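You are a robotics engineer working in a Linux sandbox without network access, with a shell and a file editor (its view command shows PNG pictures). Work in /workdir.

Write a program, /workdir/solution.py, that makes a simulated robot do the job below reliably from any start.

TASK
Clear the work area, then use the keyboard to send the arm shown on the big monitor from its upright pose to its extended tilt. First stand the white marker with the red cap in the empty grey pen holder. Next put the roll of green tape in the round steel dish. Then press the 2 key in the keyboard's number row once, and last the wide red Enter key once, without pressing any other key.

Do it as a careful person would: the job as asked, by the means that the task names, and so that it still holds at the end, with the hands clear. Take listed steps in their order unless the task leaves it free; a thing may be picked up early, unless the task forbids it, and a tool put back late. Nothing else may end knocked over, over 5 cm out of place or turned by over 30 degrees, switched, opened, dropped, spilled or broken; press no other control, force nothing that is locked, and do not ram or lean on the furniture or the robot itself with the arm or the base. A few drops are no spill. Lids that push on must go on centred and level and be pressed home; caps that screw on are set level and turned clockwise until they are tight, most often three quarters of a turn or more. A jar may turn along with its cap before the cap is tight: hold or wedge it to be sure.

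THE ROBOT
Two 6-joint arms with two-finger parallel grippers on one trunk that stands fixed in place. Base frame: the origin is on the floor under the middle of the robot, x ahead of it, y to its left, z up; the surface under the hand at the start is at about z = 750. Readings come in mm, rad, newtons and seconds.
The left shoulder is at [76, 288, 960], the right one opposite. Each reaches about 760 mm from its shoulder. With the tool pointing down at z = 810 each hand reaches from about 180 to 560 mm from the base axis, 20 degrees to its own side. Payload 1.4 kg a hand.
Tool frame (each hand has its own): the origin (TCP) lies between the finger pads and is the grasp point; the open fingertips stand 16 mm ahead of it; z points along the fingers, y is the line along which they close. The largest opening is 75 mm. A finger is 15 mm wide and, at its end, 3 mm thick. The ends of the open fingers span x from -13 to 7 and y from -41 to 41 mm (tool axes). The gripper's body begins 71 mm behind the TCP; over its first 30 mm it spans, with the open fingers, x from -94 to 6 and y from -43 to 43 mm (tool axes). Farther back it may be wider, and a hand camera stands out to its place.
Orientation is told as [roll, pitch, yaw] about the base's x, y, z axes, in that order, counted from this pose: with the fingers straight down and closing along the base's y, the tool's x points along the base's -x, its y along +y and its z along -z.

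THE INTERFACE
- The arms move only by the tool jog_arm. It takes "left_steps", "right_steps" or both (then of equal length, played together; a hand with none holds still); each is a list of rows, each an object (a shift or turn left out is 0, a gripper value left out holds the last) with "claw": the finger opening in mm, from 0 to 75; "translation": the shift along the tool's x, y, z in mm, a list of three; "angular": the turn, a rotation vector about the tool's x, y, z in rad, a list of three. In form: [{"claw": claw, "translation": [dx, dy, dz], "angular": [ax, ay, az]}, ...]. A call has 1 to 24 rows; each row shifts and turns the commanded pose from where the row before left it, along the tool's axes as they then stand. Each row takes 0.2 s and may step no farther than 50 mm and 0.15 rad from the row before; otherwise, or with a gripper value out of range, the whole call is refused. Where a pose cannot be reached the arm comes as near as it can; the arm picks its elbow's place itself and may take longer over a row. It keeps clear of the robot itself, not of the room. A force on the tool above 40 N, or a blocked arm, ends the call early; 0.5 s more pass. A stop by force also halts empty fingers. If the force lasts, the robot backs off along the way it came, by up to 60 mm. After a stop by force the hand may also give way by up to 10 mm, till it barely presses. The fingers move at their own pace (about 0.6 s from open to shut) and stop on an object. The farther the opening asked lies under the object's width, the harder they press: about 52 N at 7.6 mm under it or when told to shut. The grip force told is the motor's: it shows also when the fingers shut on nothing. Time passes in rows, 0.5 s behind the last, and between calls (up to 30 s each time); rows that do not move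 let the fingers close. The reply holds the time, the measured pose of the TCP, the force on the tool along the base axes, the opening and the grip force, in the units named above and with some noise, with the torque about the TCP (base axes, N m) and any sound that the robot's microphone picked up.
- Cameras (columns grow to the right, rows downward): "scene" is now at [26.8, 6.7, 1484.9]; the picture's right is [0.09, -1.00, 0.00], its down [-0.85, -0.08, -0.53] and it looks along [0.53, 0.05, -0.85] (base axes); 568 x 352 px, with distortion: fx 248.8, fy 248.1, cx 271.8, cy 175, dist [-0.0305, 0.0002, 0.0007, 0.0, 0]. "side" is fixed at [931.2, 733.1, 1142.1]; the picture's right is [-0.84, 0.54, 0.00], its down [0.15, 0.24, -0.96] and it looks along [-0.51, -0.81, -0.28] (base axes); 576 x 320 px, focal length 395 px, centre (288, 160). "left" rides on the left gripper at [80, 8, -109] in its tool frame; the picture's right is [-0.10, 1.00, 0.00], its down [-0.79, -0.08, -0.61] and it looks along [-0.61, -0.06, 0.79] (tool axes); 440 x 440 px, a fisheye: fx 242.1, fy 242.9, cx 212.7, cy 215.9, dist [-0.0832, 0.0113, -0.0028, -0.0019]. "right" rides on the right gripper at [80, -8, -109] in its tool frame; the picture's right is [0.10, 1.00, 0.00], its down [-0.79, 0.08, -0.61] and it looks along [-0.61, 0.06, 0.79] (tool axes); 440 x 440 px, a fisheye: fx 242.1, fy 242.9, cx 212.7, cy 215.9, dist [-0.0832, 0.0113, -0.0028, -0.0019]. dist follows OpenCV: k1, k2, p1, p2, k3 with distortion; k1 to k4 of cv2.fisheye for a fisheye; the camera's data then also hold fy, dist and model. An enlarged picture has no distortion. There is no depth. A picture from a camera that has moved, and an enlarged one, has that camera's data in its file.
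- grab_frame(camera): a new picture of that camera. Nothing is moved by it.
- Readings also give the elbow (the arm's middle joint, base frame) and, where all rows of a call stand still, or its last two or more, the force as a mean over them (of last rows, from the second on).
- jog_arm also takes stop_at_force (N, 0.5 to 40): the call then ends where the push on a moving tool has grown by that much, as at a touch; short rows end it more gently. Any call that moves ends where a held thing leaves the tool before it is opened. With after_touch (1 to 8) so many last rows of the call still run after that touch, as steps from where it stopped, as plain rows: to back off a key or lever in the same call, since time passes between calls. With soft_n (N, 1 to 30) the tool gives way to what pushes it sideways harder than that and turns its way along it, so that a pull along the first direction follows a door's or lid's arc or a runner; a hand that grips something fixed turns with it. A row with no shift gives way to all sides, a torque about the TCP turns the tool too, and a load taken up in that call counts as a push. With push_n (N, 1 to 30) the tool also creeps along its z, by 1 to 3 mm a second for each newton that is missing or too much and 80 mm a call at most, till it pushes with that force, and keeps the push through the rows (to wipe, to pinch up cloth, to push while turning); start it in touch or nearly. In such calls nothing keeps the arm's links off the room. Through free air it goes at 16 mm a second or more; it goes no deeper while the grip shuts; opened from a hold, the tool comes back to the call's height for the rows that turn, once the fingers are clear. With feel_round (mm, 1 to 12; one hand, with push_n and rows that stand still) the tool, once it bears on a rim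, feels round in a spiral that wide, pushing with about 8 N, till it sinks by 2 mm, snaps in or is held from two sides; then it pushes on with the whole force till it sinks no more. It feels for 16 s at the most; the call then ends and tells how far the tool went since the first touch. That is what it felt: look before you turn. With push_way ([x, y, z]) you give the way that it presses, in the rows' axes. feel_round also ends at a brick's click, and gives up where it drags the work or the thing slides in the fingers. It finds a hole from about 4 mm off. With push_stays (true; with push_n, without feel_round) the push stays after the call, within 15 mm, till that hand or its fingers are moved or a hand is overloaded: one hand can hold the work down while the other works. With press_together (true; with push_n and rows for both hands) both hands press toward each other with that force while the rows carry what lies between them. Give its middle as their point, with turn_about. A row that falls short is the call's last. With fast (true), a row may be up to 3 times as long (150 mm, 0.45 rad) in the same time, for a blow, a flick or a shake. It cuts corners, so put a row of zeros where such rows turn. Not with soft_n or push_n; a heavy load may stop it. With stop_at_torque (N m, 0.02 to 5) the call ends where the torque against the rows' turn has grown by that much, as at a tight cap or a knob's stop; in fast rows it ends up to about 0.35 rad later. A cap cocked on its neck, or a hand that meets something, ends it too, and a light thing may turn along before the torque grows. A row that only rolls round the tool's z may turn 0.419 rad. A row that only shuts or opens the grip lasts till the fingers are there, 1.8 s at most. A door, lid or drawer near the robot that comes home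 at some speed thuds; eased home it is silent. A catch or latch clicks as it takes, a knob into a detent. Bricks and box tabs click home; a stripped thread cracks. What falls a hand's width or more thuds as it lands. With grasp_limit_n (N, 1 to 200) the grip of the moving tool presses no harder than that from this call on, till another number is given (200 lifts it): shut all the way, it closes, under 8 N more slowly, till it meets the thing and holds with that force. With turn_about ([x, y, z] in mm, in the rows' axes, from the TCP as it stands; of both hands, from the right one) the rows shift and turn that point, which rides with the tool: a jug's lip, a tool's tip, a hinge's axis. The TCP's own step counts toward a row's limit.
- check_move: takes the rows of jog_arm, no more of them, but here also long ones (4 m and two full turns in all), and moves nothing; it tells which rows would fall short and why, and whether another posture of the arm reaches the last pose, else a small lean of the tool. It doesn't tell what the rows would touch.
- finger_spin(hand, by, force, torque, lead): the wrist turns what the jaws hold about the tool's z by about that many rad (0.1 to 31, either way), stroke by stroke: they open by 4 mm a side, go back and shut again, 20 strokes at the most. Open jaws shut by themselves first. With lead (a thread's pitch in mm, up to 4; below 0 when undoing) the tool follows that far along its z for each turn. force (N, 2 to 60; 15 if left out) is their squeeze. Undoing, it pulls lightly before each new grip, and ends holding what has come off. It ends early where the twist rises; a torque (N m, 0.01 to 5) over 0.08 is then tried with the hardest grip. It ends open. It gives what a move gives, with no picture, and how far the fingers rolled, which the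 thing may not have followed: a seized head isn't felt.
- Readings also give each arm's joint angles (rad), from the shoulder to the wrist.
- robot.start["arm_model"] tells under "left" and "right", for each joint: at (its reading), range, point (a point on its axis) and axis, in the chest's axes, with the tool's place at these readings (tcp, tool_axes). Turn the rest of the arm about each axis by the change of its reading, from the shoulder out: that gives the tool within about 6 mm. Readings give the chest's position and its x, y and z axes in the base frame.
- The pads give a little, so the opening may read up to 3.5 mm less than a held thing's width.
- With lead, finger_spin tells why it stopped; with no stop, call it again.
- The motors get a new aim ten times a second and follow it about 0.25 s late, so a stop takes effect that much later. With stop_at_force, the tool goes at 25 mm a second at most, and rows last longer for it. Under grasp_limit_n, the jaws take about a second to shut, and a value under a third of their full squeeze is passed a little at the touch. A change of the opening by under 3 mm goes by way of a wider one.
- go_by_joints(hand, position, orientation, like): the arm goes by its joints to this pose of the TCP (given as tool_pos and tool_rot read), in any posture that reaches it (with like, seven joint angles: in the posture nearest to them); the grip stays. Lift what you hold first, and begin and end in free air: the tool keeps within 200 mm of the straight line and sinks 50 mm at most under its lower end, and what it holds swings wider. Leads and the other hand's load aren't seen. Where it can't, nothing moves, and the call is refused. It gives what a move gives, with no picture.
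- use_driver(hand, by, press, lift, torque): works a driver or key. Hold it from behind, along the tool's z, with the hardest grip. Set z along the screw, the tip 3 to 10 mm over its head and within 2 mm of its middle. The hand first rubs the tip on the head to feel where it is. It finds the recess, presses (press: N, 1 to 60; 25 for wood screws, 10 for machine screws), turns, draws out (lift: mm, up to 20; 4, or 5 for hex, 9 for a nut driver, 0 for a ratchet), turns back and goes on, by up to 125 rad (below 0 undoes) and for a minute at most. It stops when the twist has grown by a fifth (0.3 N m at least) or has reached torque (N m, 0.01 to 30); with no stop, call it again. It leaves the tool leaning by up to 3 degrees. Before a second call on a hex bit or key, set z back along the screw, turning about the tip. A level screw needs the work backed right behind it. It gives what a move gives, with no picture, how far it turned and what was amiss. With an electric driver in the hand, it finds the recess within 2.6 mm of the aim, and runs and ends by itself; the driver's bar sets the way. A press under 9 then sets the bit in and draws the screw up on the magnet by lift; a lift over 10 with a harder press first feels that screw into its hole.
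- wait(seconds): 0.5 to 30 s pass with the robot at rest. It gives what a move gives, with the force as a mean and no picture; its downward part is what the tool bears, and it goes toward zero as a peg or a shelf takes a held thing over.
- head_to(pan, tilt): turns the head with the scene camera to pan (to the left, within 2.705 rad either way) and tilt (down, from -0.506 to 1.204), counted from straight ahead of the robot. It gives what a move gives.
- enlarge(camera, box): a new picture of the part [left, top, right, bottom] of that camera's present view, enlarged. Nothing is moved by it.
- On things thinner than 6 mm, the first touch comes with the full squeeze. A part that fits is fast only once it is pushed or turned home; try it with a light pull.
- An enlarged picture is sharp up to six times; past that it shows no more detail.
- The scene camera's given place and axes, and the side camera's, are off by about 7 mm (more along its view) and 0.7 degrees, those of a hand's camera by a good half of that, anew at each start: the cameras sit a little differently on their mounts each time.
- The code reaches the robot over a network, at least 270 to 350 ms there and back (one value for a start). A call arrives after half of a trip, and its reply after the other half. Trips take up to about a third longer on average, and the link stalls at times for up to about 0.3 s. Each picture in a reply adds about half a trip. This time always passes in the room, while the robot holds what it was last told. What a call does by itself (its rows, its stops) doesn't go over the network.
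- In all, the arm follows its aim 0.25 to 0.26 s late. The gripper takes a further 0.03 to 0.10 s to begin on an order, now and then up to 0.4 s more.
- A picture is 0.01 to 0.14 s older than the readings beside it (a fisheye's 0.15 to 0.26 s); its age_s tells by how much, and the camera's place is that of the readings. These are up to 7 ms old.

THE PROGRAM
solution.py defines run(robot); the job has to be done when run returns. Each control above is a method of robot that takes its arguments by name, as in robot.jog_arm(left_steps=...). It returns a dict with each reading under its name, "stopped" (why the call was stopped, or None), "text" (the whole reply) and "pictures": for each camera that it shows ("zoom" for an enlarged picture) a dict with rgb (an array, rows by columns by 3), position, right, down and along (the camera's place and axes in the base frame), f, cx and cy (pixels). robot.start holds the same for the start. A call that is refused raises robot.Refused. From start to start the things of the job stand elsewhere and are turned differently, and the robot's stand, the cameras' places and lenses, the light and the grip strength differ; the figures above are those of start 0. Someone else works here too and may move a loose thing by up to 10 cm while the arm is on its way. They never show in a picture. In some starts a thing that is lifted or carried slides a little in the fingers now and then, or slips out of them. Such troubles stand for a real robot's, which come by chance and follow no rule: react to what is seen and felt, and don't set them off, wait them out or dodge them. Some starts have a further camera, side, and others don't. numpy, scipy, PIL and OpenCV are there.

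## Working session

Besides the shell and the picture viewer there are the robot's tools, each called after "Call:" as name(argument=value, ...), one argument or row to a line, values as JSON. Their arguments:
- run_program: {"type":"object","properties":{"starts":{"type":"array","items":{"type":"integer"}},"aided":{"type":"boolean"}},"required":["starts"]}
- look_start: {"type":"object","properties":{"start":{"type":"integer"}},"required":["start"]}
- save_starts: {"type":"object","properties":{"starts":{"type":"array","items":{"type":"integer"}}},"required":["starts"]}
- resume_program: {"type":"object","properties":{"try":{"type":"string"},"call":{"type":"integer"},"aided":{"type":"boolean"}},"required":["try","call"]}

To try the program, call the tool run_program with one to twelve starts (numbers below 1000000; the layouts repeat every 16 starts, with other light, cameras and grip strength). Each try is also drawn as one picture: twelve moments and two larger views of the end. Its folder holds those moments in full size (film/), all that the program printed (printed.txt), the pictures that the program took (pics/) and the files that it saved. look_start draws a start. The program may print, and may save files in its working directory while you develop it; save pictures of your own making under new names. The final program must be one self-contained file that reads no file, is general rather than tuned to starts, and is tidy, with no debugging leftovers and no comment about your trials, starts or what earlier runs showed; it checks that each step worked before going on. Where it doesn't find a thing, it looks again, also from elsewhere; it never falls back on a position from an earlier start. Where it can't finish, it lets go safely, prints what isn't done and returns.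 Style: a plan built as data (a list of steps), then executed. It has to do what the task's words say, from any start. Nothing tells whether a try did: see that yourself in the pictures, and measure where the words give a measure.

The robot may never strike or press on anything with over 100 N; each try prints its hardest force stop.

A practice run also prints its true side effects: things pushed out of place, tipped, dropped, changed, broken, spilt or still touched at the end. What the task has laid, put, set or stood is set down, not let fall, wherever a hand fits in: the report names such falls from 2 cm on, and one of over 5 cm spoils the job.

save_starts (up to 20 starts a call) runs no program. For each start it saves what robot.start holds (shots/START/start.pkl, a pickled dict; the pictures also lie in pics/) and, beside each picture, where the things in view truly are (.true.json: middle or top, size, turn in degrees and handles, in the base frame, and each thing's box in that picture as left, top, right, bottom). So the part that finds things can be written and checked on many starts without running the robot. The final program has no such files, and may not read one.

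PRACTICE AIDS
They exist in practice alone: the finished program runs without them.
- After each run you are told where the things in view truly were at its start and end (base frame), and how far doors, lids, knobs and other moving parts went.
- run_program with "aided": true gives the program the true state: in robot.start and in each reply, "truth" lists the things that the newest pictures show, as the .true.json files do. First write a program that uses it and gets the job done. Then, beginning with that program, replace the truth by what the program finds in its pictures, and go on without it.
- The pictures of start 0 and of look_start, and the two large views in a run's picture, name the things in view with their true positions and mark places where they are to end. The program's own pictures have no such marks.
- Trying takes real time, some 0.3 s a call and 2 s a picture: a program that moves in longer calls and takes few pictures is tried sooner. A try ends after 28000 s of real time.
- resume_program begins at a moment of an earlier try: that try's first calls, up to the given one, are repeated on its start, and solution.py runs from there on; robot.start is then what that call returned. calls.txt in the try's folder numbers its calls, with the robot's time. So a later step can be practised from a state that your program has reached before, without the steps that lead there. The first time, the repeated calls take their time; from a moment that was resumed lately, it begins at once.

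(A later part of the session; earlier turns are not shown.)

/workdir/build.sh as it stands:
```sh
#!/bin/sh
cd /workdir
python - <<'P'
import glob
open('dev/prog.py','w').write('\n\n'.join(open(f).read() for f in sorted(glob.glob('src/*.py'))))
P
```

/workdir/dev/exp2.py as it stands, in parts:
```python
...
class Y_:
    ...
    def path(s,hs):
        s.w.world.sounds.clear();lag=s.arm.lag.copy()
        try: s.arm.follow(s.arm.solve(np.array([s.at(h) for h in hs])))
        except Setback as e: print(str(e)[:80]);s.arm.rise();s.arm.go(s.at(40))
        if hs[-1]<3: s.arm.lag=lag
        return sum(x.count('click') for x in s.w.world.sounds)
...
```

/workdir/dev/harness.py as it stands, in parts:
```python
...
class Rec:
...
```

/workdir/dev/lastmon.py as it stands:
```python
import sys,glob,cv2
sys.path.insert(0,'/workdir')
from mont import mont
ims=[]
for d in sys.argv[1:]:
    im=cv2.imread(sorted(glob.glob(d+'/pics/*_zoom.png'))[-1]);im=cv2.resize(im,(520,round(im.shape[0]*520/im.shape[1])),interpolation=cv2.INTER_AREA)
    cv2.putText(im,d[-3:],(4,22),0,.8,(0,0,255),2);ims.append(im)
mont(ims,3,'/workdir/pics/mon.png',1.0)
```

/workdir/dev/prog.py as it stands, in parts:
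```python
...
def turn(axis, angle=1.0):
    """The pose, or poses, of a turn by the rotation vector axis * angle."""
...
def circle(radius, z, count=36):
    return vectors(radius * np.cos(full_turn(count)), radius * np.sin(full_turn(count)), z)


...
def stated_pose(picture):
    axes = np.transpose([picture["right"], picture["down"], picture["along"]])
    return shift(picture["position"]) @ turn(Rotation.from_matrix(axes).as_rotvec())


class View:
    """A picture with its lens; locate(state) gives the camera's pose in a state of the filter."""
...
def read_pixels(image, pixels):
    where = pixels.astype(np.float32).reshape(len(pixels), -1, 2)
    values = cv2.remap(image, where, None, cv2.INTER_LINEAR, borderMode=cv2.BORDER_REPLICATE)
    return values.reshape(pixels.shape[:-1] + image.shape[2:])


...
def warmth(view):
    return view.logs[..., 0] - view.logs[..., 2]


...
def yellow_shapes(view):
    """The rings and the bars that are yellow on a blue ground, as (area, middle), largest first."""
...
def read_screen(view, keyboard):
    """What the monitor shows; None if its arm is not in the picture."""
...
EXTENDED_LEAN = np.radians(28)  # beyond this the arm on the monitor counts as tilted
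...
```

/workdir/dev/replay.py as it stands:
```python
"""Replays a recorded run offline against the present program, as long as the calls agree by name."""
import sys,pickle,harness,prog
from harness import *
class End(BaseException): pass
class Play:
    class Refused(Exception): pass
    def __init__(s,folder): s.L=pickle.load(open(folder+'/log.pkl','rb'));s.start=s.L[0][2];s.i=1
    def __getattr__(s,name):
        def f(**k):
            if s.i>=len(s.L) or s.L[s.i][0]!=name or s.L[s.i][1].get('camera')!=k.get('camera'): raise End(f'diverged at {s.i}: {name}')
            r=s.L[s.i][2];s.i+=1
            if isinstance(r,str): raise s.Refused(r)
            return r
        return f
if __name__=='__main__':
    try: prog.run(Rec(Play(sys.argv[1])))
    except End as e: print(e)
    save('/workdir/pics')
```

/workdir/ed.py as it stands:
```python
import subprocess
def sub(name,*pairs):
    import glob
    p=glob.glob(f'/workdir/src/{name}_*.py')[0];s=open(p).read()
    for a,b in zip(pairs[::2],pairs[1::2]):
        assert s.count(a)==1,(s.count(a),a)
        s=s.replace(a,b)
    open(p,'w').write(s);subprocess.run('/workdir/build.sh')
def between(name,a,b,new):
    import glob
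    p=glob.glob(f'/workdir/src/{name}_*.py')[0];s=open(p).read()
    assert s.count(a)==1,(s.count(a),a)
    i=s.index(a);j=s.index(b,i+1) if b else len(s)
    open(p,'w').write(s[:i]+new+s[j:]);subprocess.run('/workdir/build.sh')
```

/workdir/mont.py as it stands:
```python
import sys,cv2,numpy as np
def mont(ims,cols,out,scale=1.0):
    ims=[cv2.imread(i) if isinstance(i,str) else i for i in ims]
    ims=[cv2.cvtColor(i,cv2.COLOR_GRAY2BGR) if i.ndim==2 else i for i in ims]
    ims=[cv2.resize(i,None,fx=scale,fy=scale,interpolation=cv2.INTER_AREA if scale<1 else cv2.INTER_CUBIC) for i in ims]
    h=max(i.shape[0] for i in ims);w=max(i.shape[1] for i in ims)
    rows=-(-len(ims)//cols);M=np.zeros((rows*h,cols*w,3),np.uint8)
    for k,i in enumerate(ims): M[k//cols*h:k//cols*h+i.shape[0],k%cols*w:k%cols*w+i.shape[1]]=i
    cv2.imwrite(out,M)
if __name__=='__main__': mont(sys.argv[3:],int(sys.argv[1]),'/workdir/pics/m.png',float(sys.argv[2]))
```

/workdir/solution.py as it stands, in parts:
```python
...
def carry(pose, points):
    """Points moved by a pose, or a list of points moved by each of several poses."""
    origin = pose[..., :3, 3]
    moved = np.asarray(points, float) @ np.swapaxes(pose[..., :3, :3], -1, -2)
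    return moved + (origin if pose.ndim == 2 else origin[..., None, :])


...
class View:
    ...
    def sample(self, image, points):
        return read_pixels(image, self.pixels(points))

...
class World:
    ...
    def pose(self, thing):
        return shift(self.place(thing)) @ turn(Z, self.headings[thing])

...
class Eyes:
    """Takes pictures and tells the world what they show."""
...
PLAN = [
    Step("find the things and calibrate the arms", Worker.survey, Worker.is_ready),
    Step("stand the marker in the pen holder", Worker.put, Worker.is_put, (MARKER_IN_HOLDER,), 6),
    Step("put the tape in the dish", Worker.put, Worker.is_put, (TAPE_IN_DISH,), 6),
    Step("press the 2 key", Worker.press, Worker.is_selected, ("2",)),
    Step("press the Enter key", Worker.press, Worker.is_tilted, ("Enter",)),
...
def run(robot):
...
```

Call:
run_program(
  starts=[113,114,115,116,117],
)

```text
start 113: the program ran to its end; ended at 359 s after 219 calls; force stops 0; side effects: none; picture: runs/038_start113/film.png
truly, at the start (base frame, mm): marker pen middle [461.0, -404.0, 759.0], turned -37.0 degrees; pen holder middle [357.0, -206.0, 797.0], turned 172.0 degrees; insulating tape middle [646.0, -47.0, 775.0], turned -90.0 degrees; steel parts dish middle [645.0, 190.0, 771.0], turned -90.0 degrees; two key middle [521.0, 346.0, 786.0], slid to -0.0 (shut 0.0, open 4.0); enter key middle [483.0, 130.0, 783.0], slid to -0.0 (shut 0.0, open 4.0); alt key middle [445.0, 334.0, 780.0], slid to -0.0 (shut 0.0, open 4.0); space key middle [445.0, 263.0, 781.0], slid to -0.0 (shut 0.0, open 4.0); letter c key middle [464.0, 303.0, 781.0], slid to -0.0 (shut 0.0, open 4.0); letter v key middle [464.0, 284.0, 781.0], slid to -0.0 (shut 0.0, open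 4.0); letter x key middle [464.0, 322.0, 781.0], slid to -0.0 (shut 0.0, open 4.0); letter b key middle [464.0, 265.0, 781.0], slid to -0.0 (shut 0.0, open 4.0); function key middle [445.0, 358.0, 780.0], slid to -0.0 (shut 0.0, open 4.0); letter z key middle [464.0, 341.0, 781.0], slid to -0.0 (shut 0.0, open 4.0); letter f key middle [483.0, 294.0, 783.0], slid to -0.0 (shut 0.0, open 4.0); letter d key middle [483.0, 313.0, 783.0], slid to -0.0 (shut 0.0, open 4.0)
truly, at the end (base frame, mm): marker pen middle [357.0, -206.0, 821.0], turned 77.0 degrees; pen holder middle [357.0, -206.0, 797.0], turned 173.0 degrees; insulating tape middle [641.0, 190.0, 773.0], turned -80.0 degrees; steel parts dish middle [645.0, 190.0, 771.0], turned -90.0 degrees; two key middle [521.0, 346.0, 786.0], slid to -0.0 (shut 0.0, open 4.0); enter key middle [483.0, 130.0, 783.0], slid to -0.0 (shut 0.0, open 4.0); bolt middle [350.0, -570.0, 759.0], turned -10.0 degrees; bolt middle [340.0, -605.0, 759.0], turned 7.0 degrees; run switch middle [417.0, -661.0, 794.0], turned to -22.0 degrees (shut -22.0, open 22.0); nut middle [425.0, -565.0, 754.0], turned -90.0 degrees; nut middle [435.0, -595.0, 754.0], turned -70.0 degrees; ctrl key middle [445.0, 382.0, 780.0], slid to -0.0 (shut 0.0, open 4.0); function key middle [445.0, 358.0, 780.0], slid to -0.0 (shut 0.0, open 4.0); washer middle [470.0, -570.0, 751.0], turned -90.0 degrees; shift key middle [464.0, 372.0, 782.0], slid to -0.0 (shut 0.0, open 4.0); test disc middle [435.0, -750.0, 822.0], turned to -0.0 degrees (shut 0.0, open 360.0)
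truly, parts that move: two key slides from 0 (shut) to 4 (open) mm: -0 at the start, -0 to -0 on the way, -0 at the end; enter key slides from 0 (shut) to 4 (open) mm: -0 at the start, -0 to -0 on the way, -0 at the end; alt key slides from 0 (shut) to 4 (open) mm: -0 at the start, -0 to -0 on the way, -0 at the end; space key slides from 0 (shut) to 4 (open) mm: -0 at the start, -0 to -0 on the way, -0 at the end; letter c key slides from 0 (shut) to 4 (open) mm: -0 at the start, -0 to -0 on the way, -0 at the end; letter v key slides from 0 (shut) to 4 (open) mm: -0 at the start, -0 to -0 on the way, -0 at the end; letter x key slides from 0 (shut) to 4 (open) mm: -0 at the start, -0 to -0 on the way, -0 at the end; letter b key slides from 0 (shut) to 4 (open) mm: -0 at the start, -0 to -0 on the way, -0 at the end
Done: find the things and calibrate the arms
Done: stand the marker in the pen holder
Done: put the tape in the dish
Done: press the 2 key
Done: press the Enter key

start 114: the program ran to its end; ended at 413 s after 253 calls; force stops 0; side effects: none; picture: runs/038_start114/film.png
truly, at the start (base frame, mm): marker pen middle [528.0, -340.0, 759.0], turned -47.0 degrees; pen holder middle [509.0, -90.0, 797.0], turned -75.0 degrees; insulating tape middle [646.0, 3.0, 775.0], turned -90.0 degrees; steel parts dish middle [645.0, 240.0, 771.0], turned -90.0 degrees; two key middle [521.0, 396.0, 786.0], slid to -0.0 (shut 0.0, open 4.0); enter key middle [483.0, 180.0, 783.0], slid to -0.0 (shut 0.0, open 4.0); bolt middle [350.0, -520.0, 759.0], turned -10.0 degrees; bolt middle [340.0, -555.0, 759.0], turned 7.0 degrees; nut middle [425.0, -515.0, 754.0], turned -90.0 degrees; run switch middle [417.0, -611.0, 794.0], turned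 to -22.0 degrees (shut -22.0, open 22.0); nut middle [435.0, -545.0, 754.0], turned -70.0 degrees; washer middle [470.0, -520.0, 751.0], turned -90.0 degrees; washer middle [490.0, -550.0, 751.0], turned -90.0 degrees; motor test jig middle [435.0, -660.0, 780.0], turned -90.0 degrees; test disc middle [435.0, -700.0, 822.0], turned to -0.0 degrees (shut 0.0, open 360.0); supply lead middle [620.0, -531.0, 753.0]
truly, at the end (base frame, mm): marker pen middle [505.0, -94.0, 821.0], turned 90.0 degrees; pen holder middle [509.0, -90.0, 797.0], turned -75.0 degrees; insulating tape middle [638.0, 237.0, 773.0], turned -77.0 degrees; steel parts dish middle [645.0, 240.0, 771.0], turned -90.0 degrees; two key middle [521.0, 396.0, 786.0], slid to -0.0 (shut 0.0, open 4.0); enter key middle [483.0, 180.0, 783.0], slid to -0.0 (shut 0.0, open 4.0); bolt middle [340.0, -555.0, 759.0], turned 7.0 degrees; bolt middle [350.0, -520.0, 759.0], turned -10.0 degrees; nut middle [425.0, -515.0, 754.0], turned -90.0 degrees; nut middle [435.0, -545.0, 754.0], turned -70.0 degrees; test disc middle [435.0, -700.0, 822.0], turned to -0.0 degrees (shut 0.0, open 360.0); motor test jig middle [435.0, -660.0, 780.0], turned -90.0 degrees; washer middle [470.0, -520.0, 751.0], turned -90.0 degrees; letter x key middle [464.0, 372.0, 781.0], slid to -0.0 (shut 0.0, open 4.0); washer middle [490.0, -550.0, 751.0], turned -90.0 degrees; letter c key middle [464.0, 353.0, 781.0], slid to -0.0 (shut 0.0, open 4.0)
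truly, parts that move: two key slides from 0 (shut) to 4 (open) mm: -0 at the start, -0 to -0 on the way, -0 at the end; enter key slides from 0 (shut) to 4 (open) mm: -0 at the start, -0 to -0 on the way, -0 at the end; run switch turns from -22 (shut) to 22 (open) degrees: -22 at the start, -22 to -22 on the way, -22 at the end; test disc turns from 0 (shut) to 360 (open) degrees: -0 at the start, -0 to -0 on the way, -0 at the end; ctrl key slides from 0 (shut) to 4 (open) mm: -0 at the start, -0 to -0 on the way, -0 at the end; function key slides from 0 (shut) to 4 (open) mm: -0 at the start, -0 to -0 on the way, -0 at the end; alt key slides from 0 (shut) to 4 (open) mm: -0 at the start, -0 to -0 on the way, -0 at the end; letter h key slides from 0 (shut) to 4 (open) mm: -0 at the start, -0 to -0 on the way, -0 at the end
Done: find the things and calibrate the arms
Setback: the right arm stopped: stopped in row 1 (right hand): the held thing left the tool; the commanded pose is now the measured one
Done: stand the marker in the pen holder
Done: put the tape in the dish
Done: press the 2 key
Done: press the Enter key

start 115: the program ran to its end; ended at 483 s after 256 calls; force stops 0; side effects: none; picture: runs/038_start115/film.png
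truly, at the start (base frame, mm): marker pen middle [444.0, -394.0, 759.0], turned -110.0 degrees; pen holder middle [392.0, -169.0, 797.0], turned 46.0 degrees; insulating tape middle [646.0, -47.0, 775.0], turned -90.0 degrees; steel parts dish middle [645.0, 190.0, 771.0], turned -90.0 degrees; two key middle [521.0, 346.0, 786.0], slid to -0.0 (shut 0.0, open 4.0); enter key middle [483.0, 129.0, 783.0], slid to -0.0 (shut 0.0, open 4.0); right ctrl key middle [445.0, 120.0, 780.0], slid to -0.0 (shut 0.0, open 4.0); menu key middle [445.0, 144.0, 780.0], slid to -0.0 (shut 0.0, open 4.0); left arrow key middle [445.0, 94.0, 780.0], slid to -0.0 (shut 0.0, open 4.0); system key middle [445.0, 168.0, 780.0], slid to -0.0 (shut 0.0, open 4.0); down arrow key middle [445.0, 75.0, 780.0], slid to -0.0 (shut 0.0, open 4.0); right alt key middle [445.0, 191.0, 780.0], slid to -0.0 (shut 0.0, open 4.0); right arrow key middle [445.0, 56.0, 780.0], slid to -0.0 (shut 0.0, open 4.0); right shift key middle [464.0, 134.0, 782.0], slid to -0.0 (shut 0.0, open 4.0); slash key middle [464.0, 170.0, 781.0], slid to -0.0 (shut 0.0, open 4.0); up arrow key middle [464.0, 75.0, 781.0], slid to -0.0 (shut 0.0, open 4.0)
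truly, at the end (base frame, mm): marker pen middle [394.0, -171.0, 821.0], turned 79.0 degrees; pen holder middle [392.0, -169.0, 797.0], turned 46.0 degrees; insulating tape middle [646.0, 189.0, 773.0], turned -56.0 degrees; steel parts dish middle [645.0, 190.0, 771.0], turned -90.0 degrees; two key middle [521.0, 346.0, 786.0], slid to -0.0 (shut 0.0, open 4.0); enter key middle [483.0, 129.0, 783.0], slid to -0.0 (shut 0.0, open 4.0); bolt middle [350.0, -570.0, 759.0], turned -10.0 degrees; bolt middle [340.0, -605.0, 759.0], turned 7.0 degrees; nut middle [425.0, -565.0, 754.0], turned -90.0 degrees; shift key middle [464.0, 372.0, 782.0], slid to -0.0 (shut 0.0, open 4.0); test disc middle [435.0, -750.0, 822.0], turned to -0.0 degrees (shut 0.0, open 360.0); motor test jig middle [435.0, -710.0, 780.0], turned -90.0 degrees; tab key middle [502.0, 379.0, 784.0], slid to -0.0 (shut 0.0, open 4.0); backtick key middle [521.0, 384.0, 786.0], slid to -0.0 (shut 0.0, open 4.0); letter v key middle [464.0, 284.0, 781.0], slid to -0.0 (shut 0.0, open 4.0); one key middle [521.0, 365.0, 786.0], slid to -0.0 (shut 0.0, open 4.0)
truly, parts that move: two key slides from 0 (shut) to 4 (open) mm: -0 at the start, -0 to -0 on the way, -0 at the end; enter key slides from 0 (shut) to 4 (open) mm: -0 at the start, -0 to -0 on the way, -0 at the end; right ctrl key slides from 0 (shut) to 4 (open) mm: -0 at the start, -0 to -0 on the way, -0 at the end; menu key slides from 0 (shut) to 4 (open) mm: -0 at the start, -0 to -0 on the way, -0 at the end; left arrow key slides from 0 (shut) to 4 (open) mm: -0 at the start, -0 to -0 on the way, -0 at the end; system key slides from 0 (shut) to 4 (open) mm: -0 at the start, -0 to -0 on the way, -0 at the end; down arrow key slides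 from 0 (shut) to 4 (open) mm: -0 at the start, -0 to -0 on the way, -0 at the end; right alt key slides from 0 (shut) to 4 (open) mm: -0 at the start, -0 to -0 on the way, -0 at the end
Done: find the things and calibrate the arms
Done: stand the marker in the pen holder
Setback: the left arm stopped: stopped in row 8 (left hand): the held thing left the tool; the commanded pose is now the measured one
Done: put the tape in the dish
Done: press the 2 key
Done: press the Enter key

start 116: the program ran to its end; ended at 314 s after 196 calls; force stops 0; side effects: none; picture: runs/038_start116/film.png
truly, at the start (base frame, mm): marker pen middle [496.0, -200.0, 759.0], turned -94.0 degrees; pen holder middle [415.0, -69.0, 797.0], turned 99.0 degrees; insulating tape middle [646.0, 3.0, 775.0], turned -90.0 degrees; steel parts dish middle [645.0, 240.0, 771.0], turned -90.0 degrees; two key middle [521.0, 396.0, 786.0], slid to -0.0 (shut 0.0, open 4.0); enter key middle [483.0, 180.0, 783.0], slid to -0.0 (shut 0.0, open 4.0); nut middle [425.0, -515.0, 754.0], turned -90.0 degrees; bolt middle [350.0, -520.0, 759.0], turned -10.0 degrees; washer middle [470.0, -520.0, 751.0], turned -90.0 degrees; nut middle [435.0, -545.0, 754.0], turned -70.0 degrees; bolt middle [340.0, -555.0, 759.0], turned 7.0 degrees; washer middle [490.0, -550.0, 751.0], turned -90.0 degrees; menu key middle [445.0, 194.0, 780.0], slid to -0.0 (shut 0.0, open 4.0); right ctrl key middle [445.0, 170.0, 780.0], slid to -0.0 (shut 0.0, open 4.0); system key middle [445.0, 218.0, 780.0], slid to -0.0 (shut 0.0, open 4.0); right alt key middle [445.0, 241.0, 780.0], slid to -0.0 (shut 0.0, open 4.0)
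truly, at the end (base frame, mm): marker pen middle [416.0, -71.0, 821.0], turned 79.0 degrees; pen holder middle [415.0, -69.0, 797.0], turned 99.0 degrees; insulating tape middle [644.0, 240.0, 773.0], turned -74.0 degrees; steel parts dish middle [645.0, 240.0, 771.0], turned -90.0 degrees; two key middle [521.0, 396.0, 786.0], slid to -0.0 (shut 0.0, open 4.0); enter key middle [483.0, 180.0, 783.0], slid to -0.0 (shut 0.0, open 4.0); bolt middle [340.0, -555.0, 759.0], turned 7.0 degrees; bolt middle [350.0, -520.0, 759.0], turned -10.0 degrees; ctrl key middle [445.0, 432.0, 780.0], slid to -0.0 (shut 0.0, open 4.0); nut middle [425.0, -515.0, 754.0], turned -90.0 degrees; function key middle [445.0, 408.0, 780.0], slid to -0.0 (shut 0.0, open 4.0); nut middle [435.0, -545.0, 754.0], turned -70.0 degrees; test disc middle [435.0, -700.0, 822.0], turned to -0.0 degrees (shut 0.0, open 360.0); alt key middle [445.0, 384.0, 780.0], slid to -0.0 (shut 0.0, open 4.0); shift key middle [464.0, 422.0, 782.0], slid to -0.0 (shut 0.0, open 4.0); motor test jig middle [435.0, -660.0, 780.0], turned -90.0 degrees
truly, parts that move: two key slides from 0 (shut) to 4 (open) mm: -0 at the start, -0 to -0 on the way, -0 at the end; enter key slides from 0 (shut) to 4 (open) mm: -0 at the start, -0 to -0 on the way, -0 at the end; menu key slides from 0 (shut) to 4 (open) mm: -0 at the start, -0 to -0 on the way, -0 at the end; right ctrl key slides from 0 (shut) to 4 (open) mm: -0 at the start, -0 to -0 on the way, -0 at the end; system key slides from 0 (shut) to 4 (open) mm: -0 at the start, -0 to -0 on the way, -0 at the end; right alt key slides from 0 (shut) to 4 (open) mm: -0 at the start, -0 to -0 on the way, -0 at the end; run switch turns from -22 (shut) to 22 (open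) degrees: -22 at the start, -22 to -22 on the way, -22 at the end; ctrl key slides from 0 (shut) to 4 (open) mm: -0 at the start, -0 to -0 on the way, -0 at the end
Done: find the things and calibrate the arms
Done: stand the marker in the pen holder
Done: put the tape in the dish
Done: press the 2 key
Done: press the Enter key

start 117: the program ran to its end; ended at 339 s after 205 calls; force stops 0; side effects: none; picture: runs/038_start117/film.png
truly, at the start (base frame, mm): marker pen middle [475.0, -342.0, 759.0], turned 149.0 degrees; pen holder middle [544.0, -209.0, 797.0], turned 7.0 degrees; insulating tape middle [646.0, 3.0, 775.0], turned -90.0 degrees; steel parts dish middle [645.0, 240.0, 771.0], turned -90.0 degrees; two key middle [521.0, 396.0, 786.0], slid to -0.0 (shut 0.0, open 4.0); enter key middle [483.0, 180.0, 783.0], slid to -0.0 (shut 0.0, open 4.0); space key middle [445.0, 313.0, 781.0], slid to -0.0 (shut 0.0, open 4.0); letter n key middle [464.0, 296.0, 781.0], slid to -0.0 (shut 0.0, open 4.0); letter b key middle [464.0, 315.0, 781.0], slid to -0.0 (shut 0.0, open 4.0); letter m key middle [464.0, 277.0, 781.0], slid to -0.0 (shut 0.0, open 4.0); letter v key middle [464.0, 334.0, 781.0], slid to -0.0 (shut 0.0, open 4.0); right alt key middle [445.0, 241.0, 780.0], slid to -0.0 (shut 0.0, open 4.0); comma key middle [464.0, 258.0, 781.0], slid to -0.0 (shut 0.0, open 4.0); letter h key middle [483.0, 306.0, 783.0], slid to -0.0 (shut 0.0, open 4.0); letter c key middle [464.0, 353.0, 781.0], slid to -0.0 (shut 0.0, open 4.0); letter j key middle [483.0, 287.0, 783.0], slid to -0.0 (shut 0.0, open 4.0)
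truly, at the end (base frame, mm): marker pen middle [544.0, -209.0, 821.0], turned 81.0 degrees; pen holder middle [544.0, -209.0, 797.0], turned 7.0 degrees; insulating tape middle [646.0, 240.0, 773.0], turned -70.0 degrees; steel parts dish middle [645.0, 240.0, 771.0], turned -90.0 degrees; two key middle [521.0, 396.0, 786.0], slid to -0.0 (shut 0.0, open 4.0); enter key middle [483.0, 180.0, 783.0], slid to -0.0 (shut 0.0, open 4.0); bolt middle [340.0, -555.0, 759.0], turned 7.0 degrees; bolt middle [350.0, -520.0, 759.0], turned -10.0 degrees; run switch middle [417.0, -611.0, 794.0], turned to -22.0 degrees (shut -22.0, open 22.0); nut middle [425.0, -515.0, 754.0], turned -90.0 degrees; nut middle [435.0, -545.0, 754.0], turned -70.0 degrees; test disc middle [435.0, -700.0, 822.0], turned to -0.0 degrees (shut 0.0, open 360.0); motor test jig middle [435.0, -660.0, 780.0], turned -90.0 degrees; washer middle [470.0, -520.0, 751.0], turned -90.0 degrees; letter c key middle [464.0, 353.0, 781.0], slid to -0.0 (shut 0.0, open 4.0); letter s key middle [483.0, 382.0, 783.0], slid to -0.0 (shut 0.0, open 4.0)
truly, parts that move: two key slides from 0 (shut) to 4 (open) mm: -0 at the start, -0 to -0 on the way, -0 at the end; enter key slides from 0 (shut) to 4 (open) mm: -0 at the start, -0 to -0 on the way, -0 at the end; space key slides from 0 (shut) to 4 (open) mm: -0 at the start, -0 to -0 on the way, -0 at the end; letter n key slides from 0 (shut) to 4 (open) mm: -0 at the start, -0 to -0 on the way, -0 at the end; letter b key slides from 0 (shut) to 4 (open) mm: -0 at the start, -0 to -0 on the way, -0 at the end; letter m key slides from 0 (shut) to 4 (open) mm: -0 at the start, -0 to -0 on the way, -0 at the end; letter v key slides from 0 (shut)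 to 4 (open) mm: -0 at the start, -0 to -0 on the way, -0 at the end; right alt key slides from 0 (shut) to 4 (open) mm: -0 at the start, -0 to -0 on the way, -0 at the end
Done: find the things and calibrate the arms
Done: stand the marker in the pen holder
Done: put the tape in the dish
Done: press the 2 key
Done: press the Enter key
```

```bash
cd /workdir && sed -i 's/520/390/g; s/mont(ims,3/mont(ims,4/' dev/lastmon.py && python dev/lastmon.py runs/037_* runs/038_* && cmp solution.py dev/prog.py && echo same && grep -nE "open\(|pickle|import |truth|sys\.|os\.|sleep|imwrite|print\(|TODO|start [0-9]" solution.py; python -m pyflakes solution.py 2>&1 | head -3; sed -n '/^BEIGE/,/^# -* what is known/p' solution.py | grep -nE '#|"""' | cut -c1-150
```

```text
same
10:from dataclasses import dataclass
11:from functools import partial
12:from typing import Callable, NamedTuple
14:import cv2
15:import numpy as np
16:from scipy.optimize import least_squares
17:from scipy.spatial.transform import Rotation
1788:        print(f"Setback: {setback}")
1804:            print("Not done: " + "; ".join(left.goal for left in PLAN[index:]))
1806:        print(f"Done: {step.goal}")
python3.13: No module named pyflakes
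30:    """Yields each key's legend, the middle of its top, its width and its colour."""
49:    """How many letters appear large to a hand's camera, for its poses in the keyboard's frame."""
60:    """The slice around a key in a chart of the keyboard with detail pixels per mm."""
89:    """Finds the keyboard in pictures by comparing them with a drawing of its keys."""
106:        """Rough poses of the keyboard, best first, taking each red spot for the Enter key."""
126:        """Pairs key tops with the places, in the keyboard's frame, at which they appear."""
140:        """Whether most letters look more like their own legend than like the others."""
150:        """Key tops and the directions in which the camera sees them, with the keyboard's pose.
153:        """
173:# ---------------------------------------------------------------- the monitor
180:    """The pixels in the middle of the bluest areas, best first."""
189:    """The rings and the bars that are yellow on a blue ground, as (area, middle), largest first."""
205:    button: int  # the number of the lit one, 0 for none
206:    lean: float  # of the shown arm
210:    """What the monitor shows; None if its arm is not in the picture."""
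225:# ---------------------------------------------------------------- what is known
```

View /workdir/pics/mon.png

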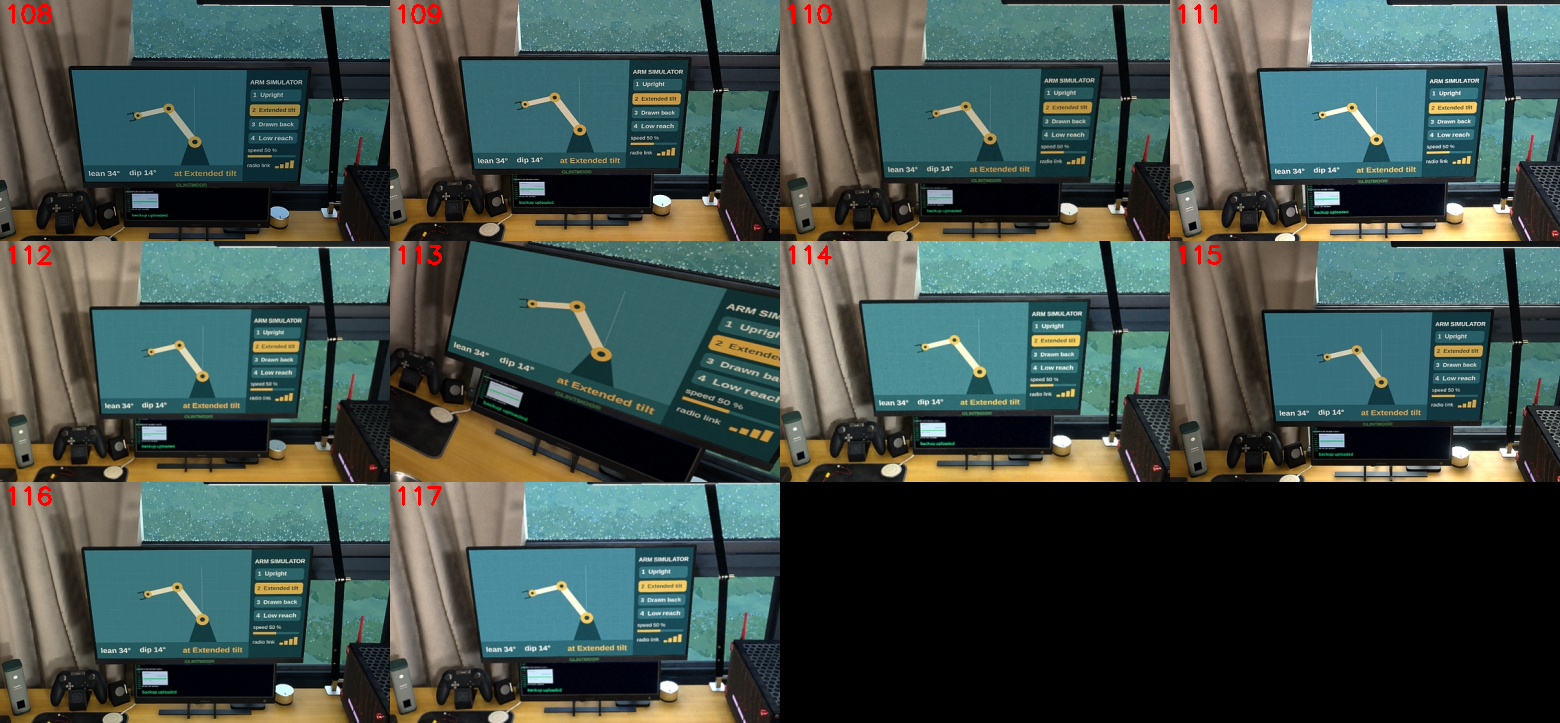

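View /workdir/runs/038_start115/film.png

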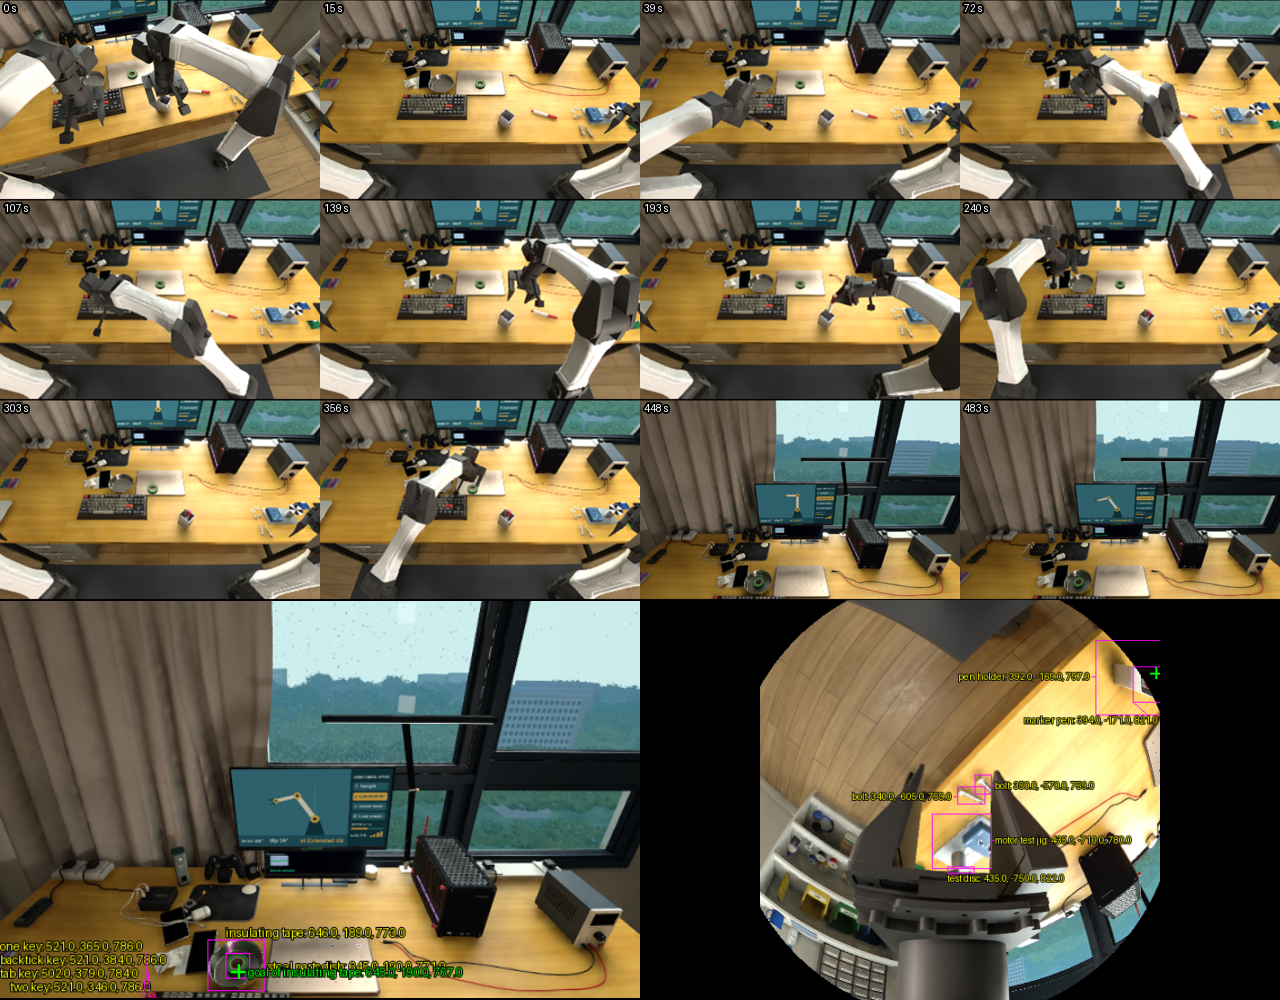

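```bash
cd /workdir && sed -n '/^# -* the monitor/,/^# -* what is known/p' solution.py; tail -14 runs/038_start113/calls.txt | tr '\n' ';'; ls runs/038_start113/pics/*.png | tail -10 | xargs -n1 basename | tr '\n' ' '; python - <<'P'
import glob,cv2
from mont import mont
F=sorted(glob.glob('runs/038_start113/pics/*.png'))[-9:]
ims=[cv2.resize(im,(430,round(im.shape[0]*430/im.shape[1])),interpolation=cv2.INTER_AREA) for im in map(cv2.imread,F)]
mont(ims,3,'pics/m.png',1.0)
P
```

```text
# ---------------------------------------------------------------- the monitor

def warmth(view):
    return view.logs[..., 0] - view.logs[..., 2]


def screen_guesses(view):
    """The pixels in the middle of the bluest areas, best first."""
    score = cv2.GaussianBlur(ramp(warmth(view), -0.3, -0.9), (0, 0), 0.1 * view.focal[0])
    for _ in range(3):
        pixel = cv2.minMaxLoc(score)[3]
        cv2.circle(score, pixel, int(0.25 * view.focal[0]), 0, -1)
        yield np.array(pixel, float)


def yellow_shapes(view):
    """The rings and the bars that are yellow on a blue ground, as (area, middle), largest first."""
    yellow, blue = (warmth(view) > 0.3).astype(np.uint8), warmth(view) < -0.3
    rings, bars = [], []
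    for outline in cv2.findContours(yellow, cv2.RETR_LIST, cv2.CHAIN_APPROX_NONE)[0]:
        area = -cv2.contourArea(outline, oriented=True)
        if area < (0.012 * view.focal[0]) ** 2:
            continue
        shape = cv2.drawContours(np.zeros_like(yellow), [outline], 0, 1, -1)
        around = cv2.dilate(shape, None, iterations=5) > cv2.dilate(shape, None, iterations=2)
        middle, sides, _ = cv2.minAreaRect(outline)
        if blue[around].mean() > 0.45 and area > 0.65 * np.prod(sides):
            (rings if max(sides) < 1.7 * min(sides) else bars).append((area, middle))
    return sorted(rings, reverse=True), sorted(bars, reverse=True)


class Screen(NamedTuple):
    button: int  # the number of the lit one, 0 for none
    lean: float  # of the shown arm


def read_screen(view, keyboard):
    """What the monitor shows; None if its arm is not in the picture."""
    def on_screen(pixel):
        across, ahead, up = view.rays(pixel) @ keyboard[:3, :3]
        return np.array([across, up]) / ahead

    rings, bars = yellow_shapes(view)
    if len(rings) < 2 or rings[1][0] < 0.6 * rings[0][0]:
        return None
    foot, elbow = sorted((on_screen(middle) for _, middle in rings[:2]), key=lambda place: place[1])
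    link = elbow - foot
    buttons = [on_screen(middle) for area, middle in bars if area > 2 * rings[0][0]]
    lit = round(2 + ((foot[1] - buttons[0][1]) / norm(link) + 0.79) / 0.36) if buttons else 0
    return Screen(lit, abs(np.arctan2(*link)))


# ---------------------------------------------------------------- what is known
206 348.7 s wait;207 350.4 s head_to;208 350.7 s grab_frame;209 351.2 s enlarge;210 351.7 s enlarge;211 352.1 s enlarge;212 354.1 s head_to;213 354.4 s grab_frame;214 354.9 s enlarge;215 355.4 s enlarge;216 355.9 s enlarge;217 358.3 s head_to;218 358.6 s grab_frame;219 359.1 s enlarge;240_scene.png 241_zoom.png 242_zoom.png 243_zoom.png 245_scene.png 246_zoom.png 247_zoom.png 248_zoom.png 250_scene.png 251_zoom.png 
```

View /workdir/pics/m.png

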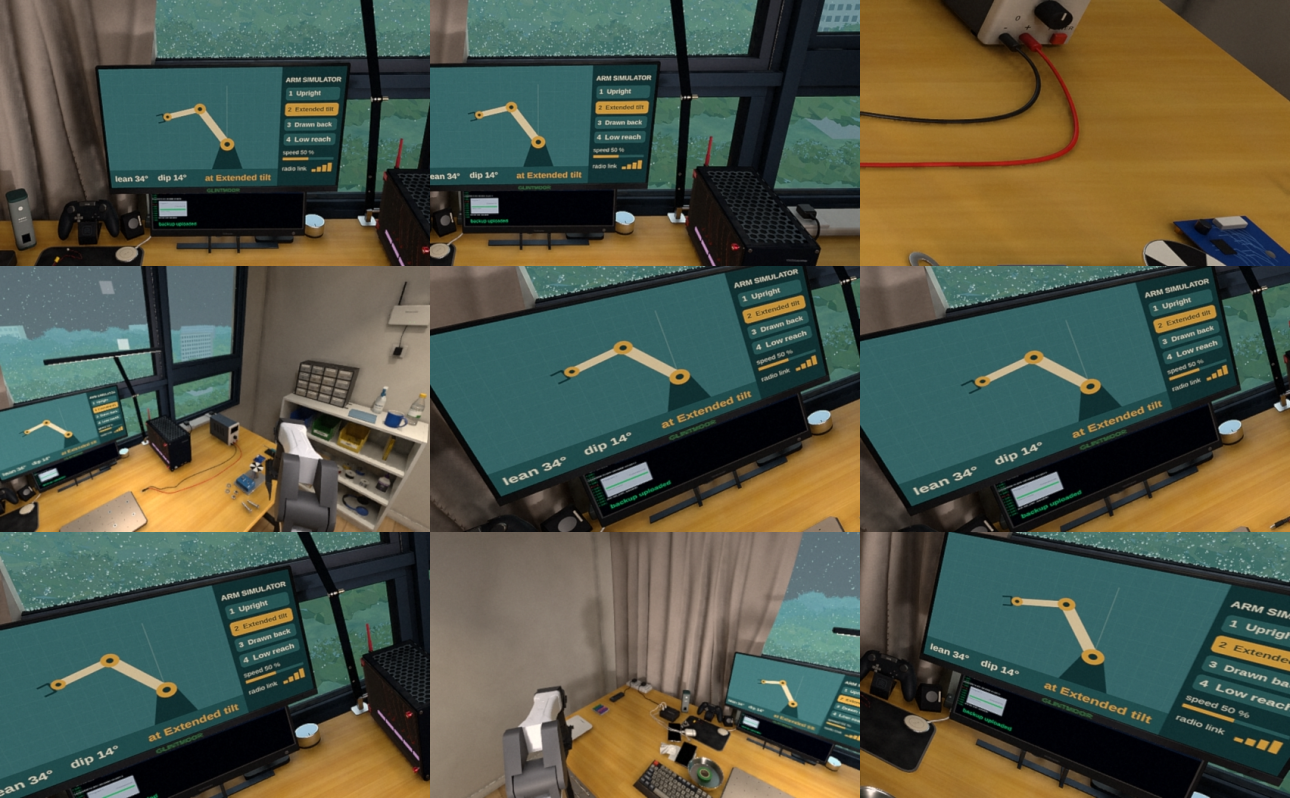

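```bash
cd /workdir && cat runs/038_start113/pics/241_zoom.json | tr -d ' \n' | cut -c1-500; echo; cat > dev/montest.py <<'P'
import sys,glob,json,pickle,os
sys.path.insert(0,'/workdir/dev')
import prog
from prog import *
def load():
    if os.path.exists('/workdir/dev/mon.pkl'): return pickle.load(open('/workdir/dev/mon.pkl','rb'))
    out=[]
    for d in sorted(glob.glob('/workdir/runs/0*')):
        F=sorted(glob.glob(d+'/pics/*.png'))
        for a,b in zip(F,F[1:]):
            if a.endswith('_scene.png') and b.endswith('_zoom.png'):
                j=json.load(open(a[:-3]+'json'))
                if abs(j['along'][2]+np.sin(.4))<.05:
                    p=json.load(open(b[:-3]+'json'));out.append((b,p,np.arctan2(j['along'][1],j['along'][0])))
    pickle.dump(out,open('/workdir/dev/mon.pkl','wb'));return out
def view(b,p,cast=0):
    p=dict(p,rgb=np.clip(cv2.imread(b)[:,:,::-1]*np.exp([cast/2,0,-cast/2]),0,255));return View(p,'scene',lambda s:stated_pose(p),None)
if __name__=='__main__':
    R=[]
    for b,p,pan in load():
        v=view(b,p);w=warmth(v)
        old=prog.warmth;prog.warmth=lambda v:old(v)-(old(v)>0)*.15
        rings,_=yellow_shapes(v);prog.warmth=old
        if len(rings)<2: print('none',b[14:]);continue
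        a,c=(np.array(r[1]) for r in rings[:2]);m=((a+c)/2).astype(int);r=np.sqrt(rings[0][0]/np.pi)*.75
        ring=np.median(read_pixels(w,a+r*circle(1,0)[:,:2]));bg=np.median(read_pixels(w,c+3*r*circle(1,0)[:,:2]))
        R.append((w[m[1],m[0]],ring,bg,b[14:26]))
    print(len(R))
    for k,n in enumerate(('link','ring','ground')):
        S=sorted(R,key=lambda r:r[k]);print(n,[(round(float(r[k]),2),r[3]) for r in (S[0],S[len(S)//2],S[-8],S[-1])])
P
python dev/montest.py
```

```text
{"position":[54.2,-0.2,1539.9],"right":[-0.0019,-1.0,0.0],"down":[-0.3889,0.0008,-0.9213],"along":[0.9213,-0.0018,-0.3889],"f":621.1,"cx":278.2,"cy":144.7,"age_s":0.044}

196
link [(0.01, '011_start28/'), (0.17, '034_start45/'), (0.24, '006_start11/'), (0.3, '038_start113')]
ring [(0.6, '011_start28/'), (0.83, '011_start18/'), (0.91, '037_start109'), (1.01, '038_start113')]
ground [(-0.81, '008_start12/'), (-0.64, '035_start46/'), (-0.53, '038_start113'), (-0.49, '033_start48/')]
```

```bash
cd /workdir && cat > dev/montest2.py <<'P'
from montest import *
import inspect,collections
src=inspect.getsource(prog.yellow_shapes)
exec(src.replace('warmth(view) > 0.3','warmth(view) > TH'),prog.__dict__)
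L=load();first={}
for b,p,pan in L: first.setdefault(b[14:26],pan)
def rd(v,b,th):
    prog.TH=th;s=prog.read_screen(v,turn(Z,first[b[14:26]]-np.pi/2));return s and (s.button,bool(s.lean>EXTENDED_LEAN))
ref={b:rd(view(b,p),b,.38) for b,p,_ in L};print(collections.Counter(ref.values()))
for cast in (-.2,-.1,0,.1,.2):
    res=collections.defaultdict(lambda:[0,0])
    for b,p,_ in L:
        v=view(b,p,cast);r={th:rd(v,b,th) for th in (.3,.35,.4,.45,.5)};r['.3|.5']=r[.3] or r[.5]
        for k,x in r.items(): res[k][0]+=x is None;res[k][1]+=x is not None and x!=ref[b]
    print(cast,dict(res))
P
cd dev && python montest2.py
```

```text
Counter({(2, False): 124, (2, True): 65, (0, False): 7})
-0.2 {0.3: [1, 1], 0.35: [2, 1], 0.4: [11, 1], 0.45: [23, 0], 0.5: [65, 0], '.3|.5': [1, 1]}
-0.1 {0.3: [0, 0], 0.35: [0, 0], 0.4: [1, 0], 0.45: [4, 0], 0.5: [14, 0], '.3|.5': [0, 0]}
0 {0.3: [3, 0], 0.35: [0, 0], 0.4: [0, 0], 0.45: [0, 0], 0.5: [1, 0], '.3|.5': [0, 0]}
0.1 {0.3: [40, 0], 0.35: [6, 0], 0.4: [0, 0], 0.45: [0, 0], 0.5: [0, 0], '.3|.5': [0, 0]}
0.2 {0.3: [115, 0], 0.35: [80, 0], 0.4: [27, 0], 0.45: [4, 0], 0.5: [4, 0], '.3|.5': [0, 0]}
```

```bash
cd /workdir && cp solution.py dev/solution_16of16.py && python - <<'P'
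from ed import sub
sub('b','def yellow_shapes(view):','def yellow_shapes(view, least_warmth):',
'(warmth(view) > 0.3).astype','(warmth(view) > least_warmth).astype',
'''    rings, bars = yellow_shapes(view)
    if len(rings) < 2 or rings[1][0] < 0.6 * rings[0][0]:
        return None
''','''    for least_warmth in (0.3, 0.5):  # under a warm cast the arm's pale links pass for yellow too
        rings, bars = yellow_shapes(view, least_warmth)
        if len(rings) > 1 and rings[1][0] > 0.6 * rings[0][0]:
            break
    else:
        return None
''')
P
cat > dev/putmargin.py <<'P'
import sys
from replay import *
import itertools
VS=[];_look=prog.Eyes.look
def look(s,*a,**k):
    v=_look(s,*a,**k);VS.append(v);del VS[:-2];return v
prog.Eyes.look=look
old=prog.PLAN[1].check;out=[]
def chk(w,h):
    r=old(w,h);P=carry(w.world.pose(h.container),h.evidence)
    n=lambda c:int(np.all([v.sample(h.thing.colour(v.logs+np.array(c)),P)>.5 for v in VS],0).sum())
    out.append((h.thing.name[0],n([0,0,0]),*[min(n(c) for c in itertools.product((-e,e),repeat=3)) for e in (.03,.06)]));return r
for i in (1,2): object.__setattr__(prog.PLAN[i],'check',chk)
prog.print=lambda *a:None
try: prog.run(Rec(Play(sys.argv[1])))
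except End as e: out.append(str(e))
print(sys.argv[1][-7:],out)
P
cd dev && ls -d ../runs/034_* ../runs/033_* | OMP_NUM_THREADS=1 xargs -P2 -n1 python putmargin.py 2>&1 | tail -14
```

```text
start35 ['diverged at 80: wait']
start36 [('m', 202, 175, 150), ('t', 331, 320, 287)]
start37 [('m', 304, 286, 256), ('t', 319, 306, 278)]
start48 ['diverged at 15: enlarge']
start39 [('m', 0, 0, 0), ('m', 276, 259, 235), ('t', 267, 251, 223), 'diverged at 235: wait']
start50 ['diverged at 16: enlarge']
start40 ['diverged at 16: enlarge']
start41 ['diverged at 99: enlarge']
start43 ['diverged at 21: head_to']
start39 [('m', 287, 270, 228), ('t', 320, 289, 269)]
start44 [('m', 50, 39, 32), ('t', 304, 278, 234)]
start45 [('m', 49, 34, 27), ('t', 300, 276, 249)]
```

```bash
cd /workdir && awk 'length>120' dev/prog.py; cp dev/prog.py solution.py && python -c "import solution"
```

```text
(no output)
```

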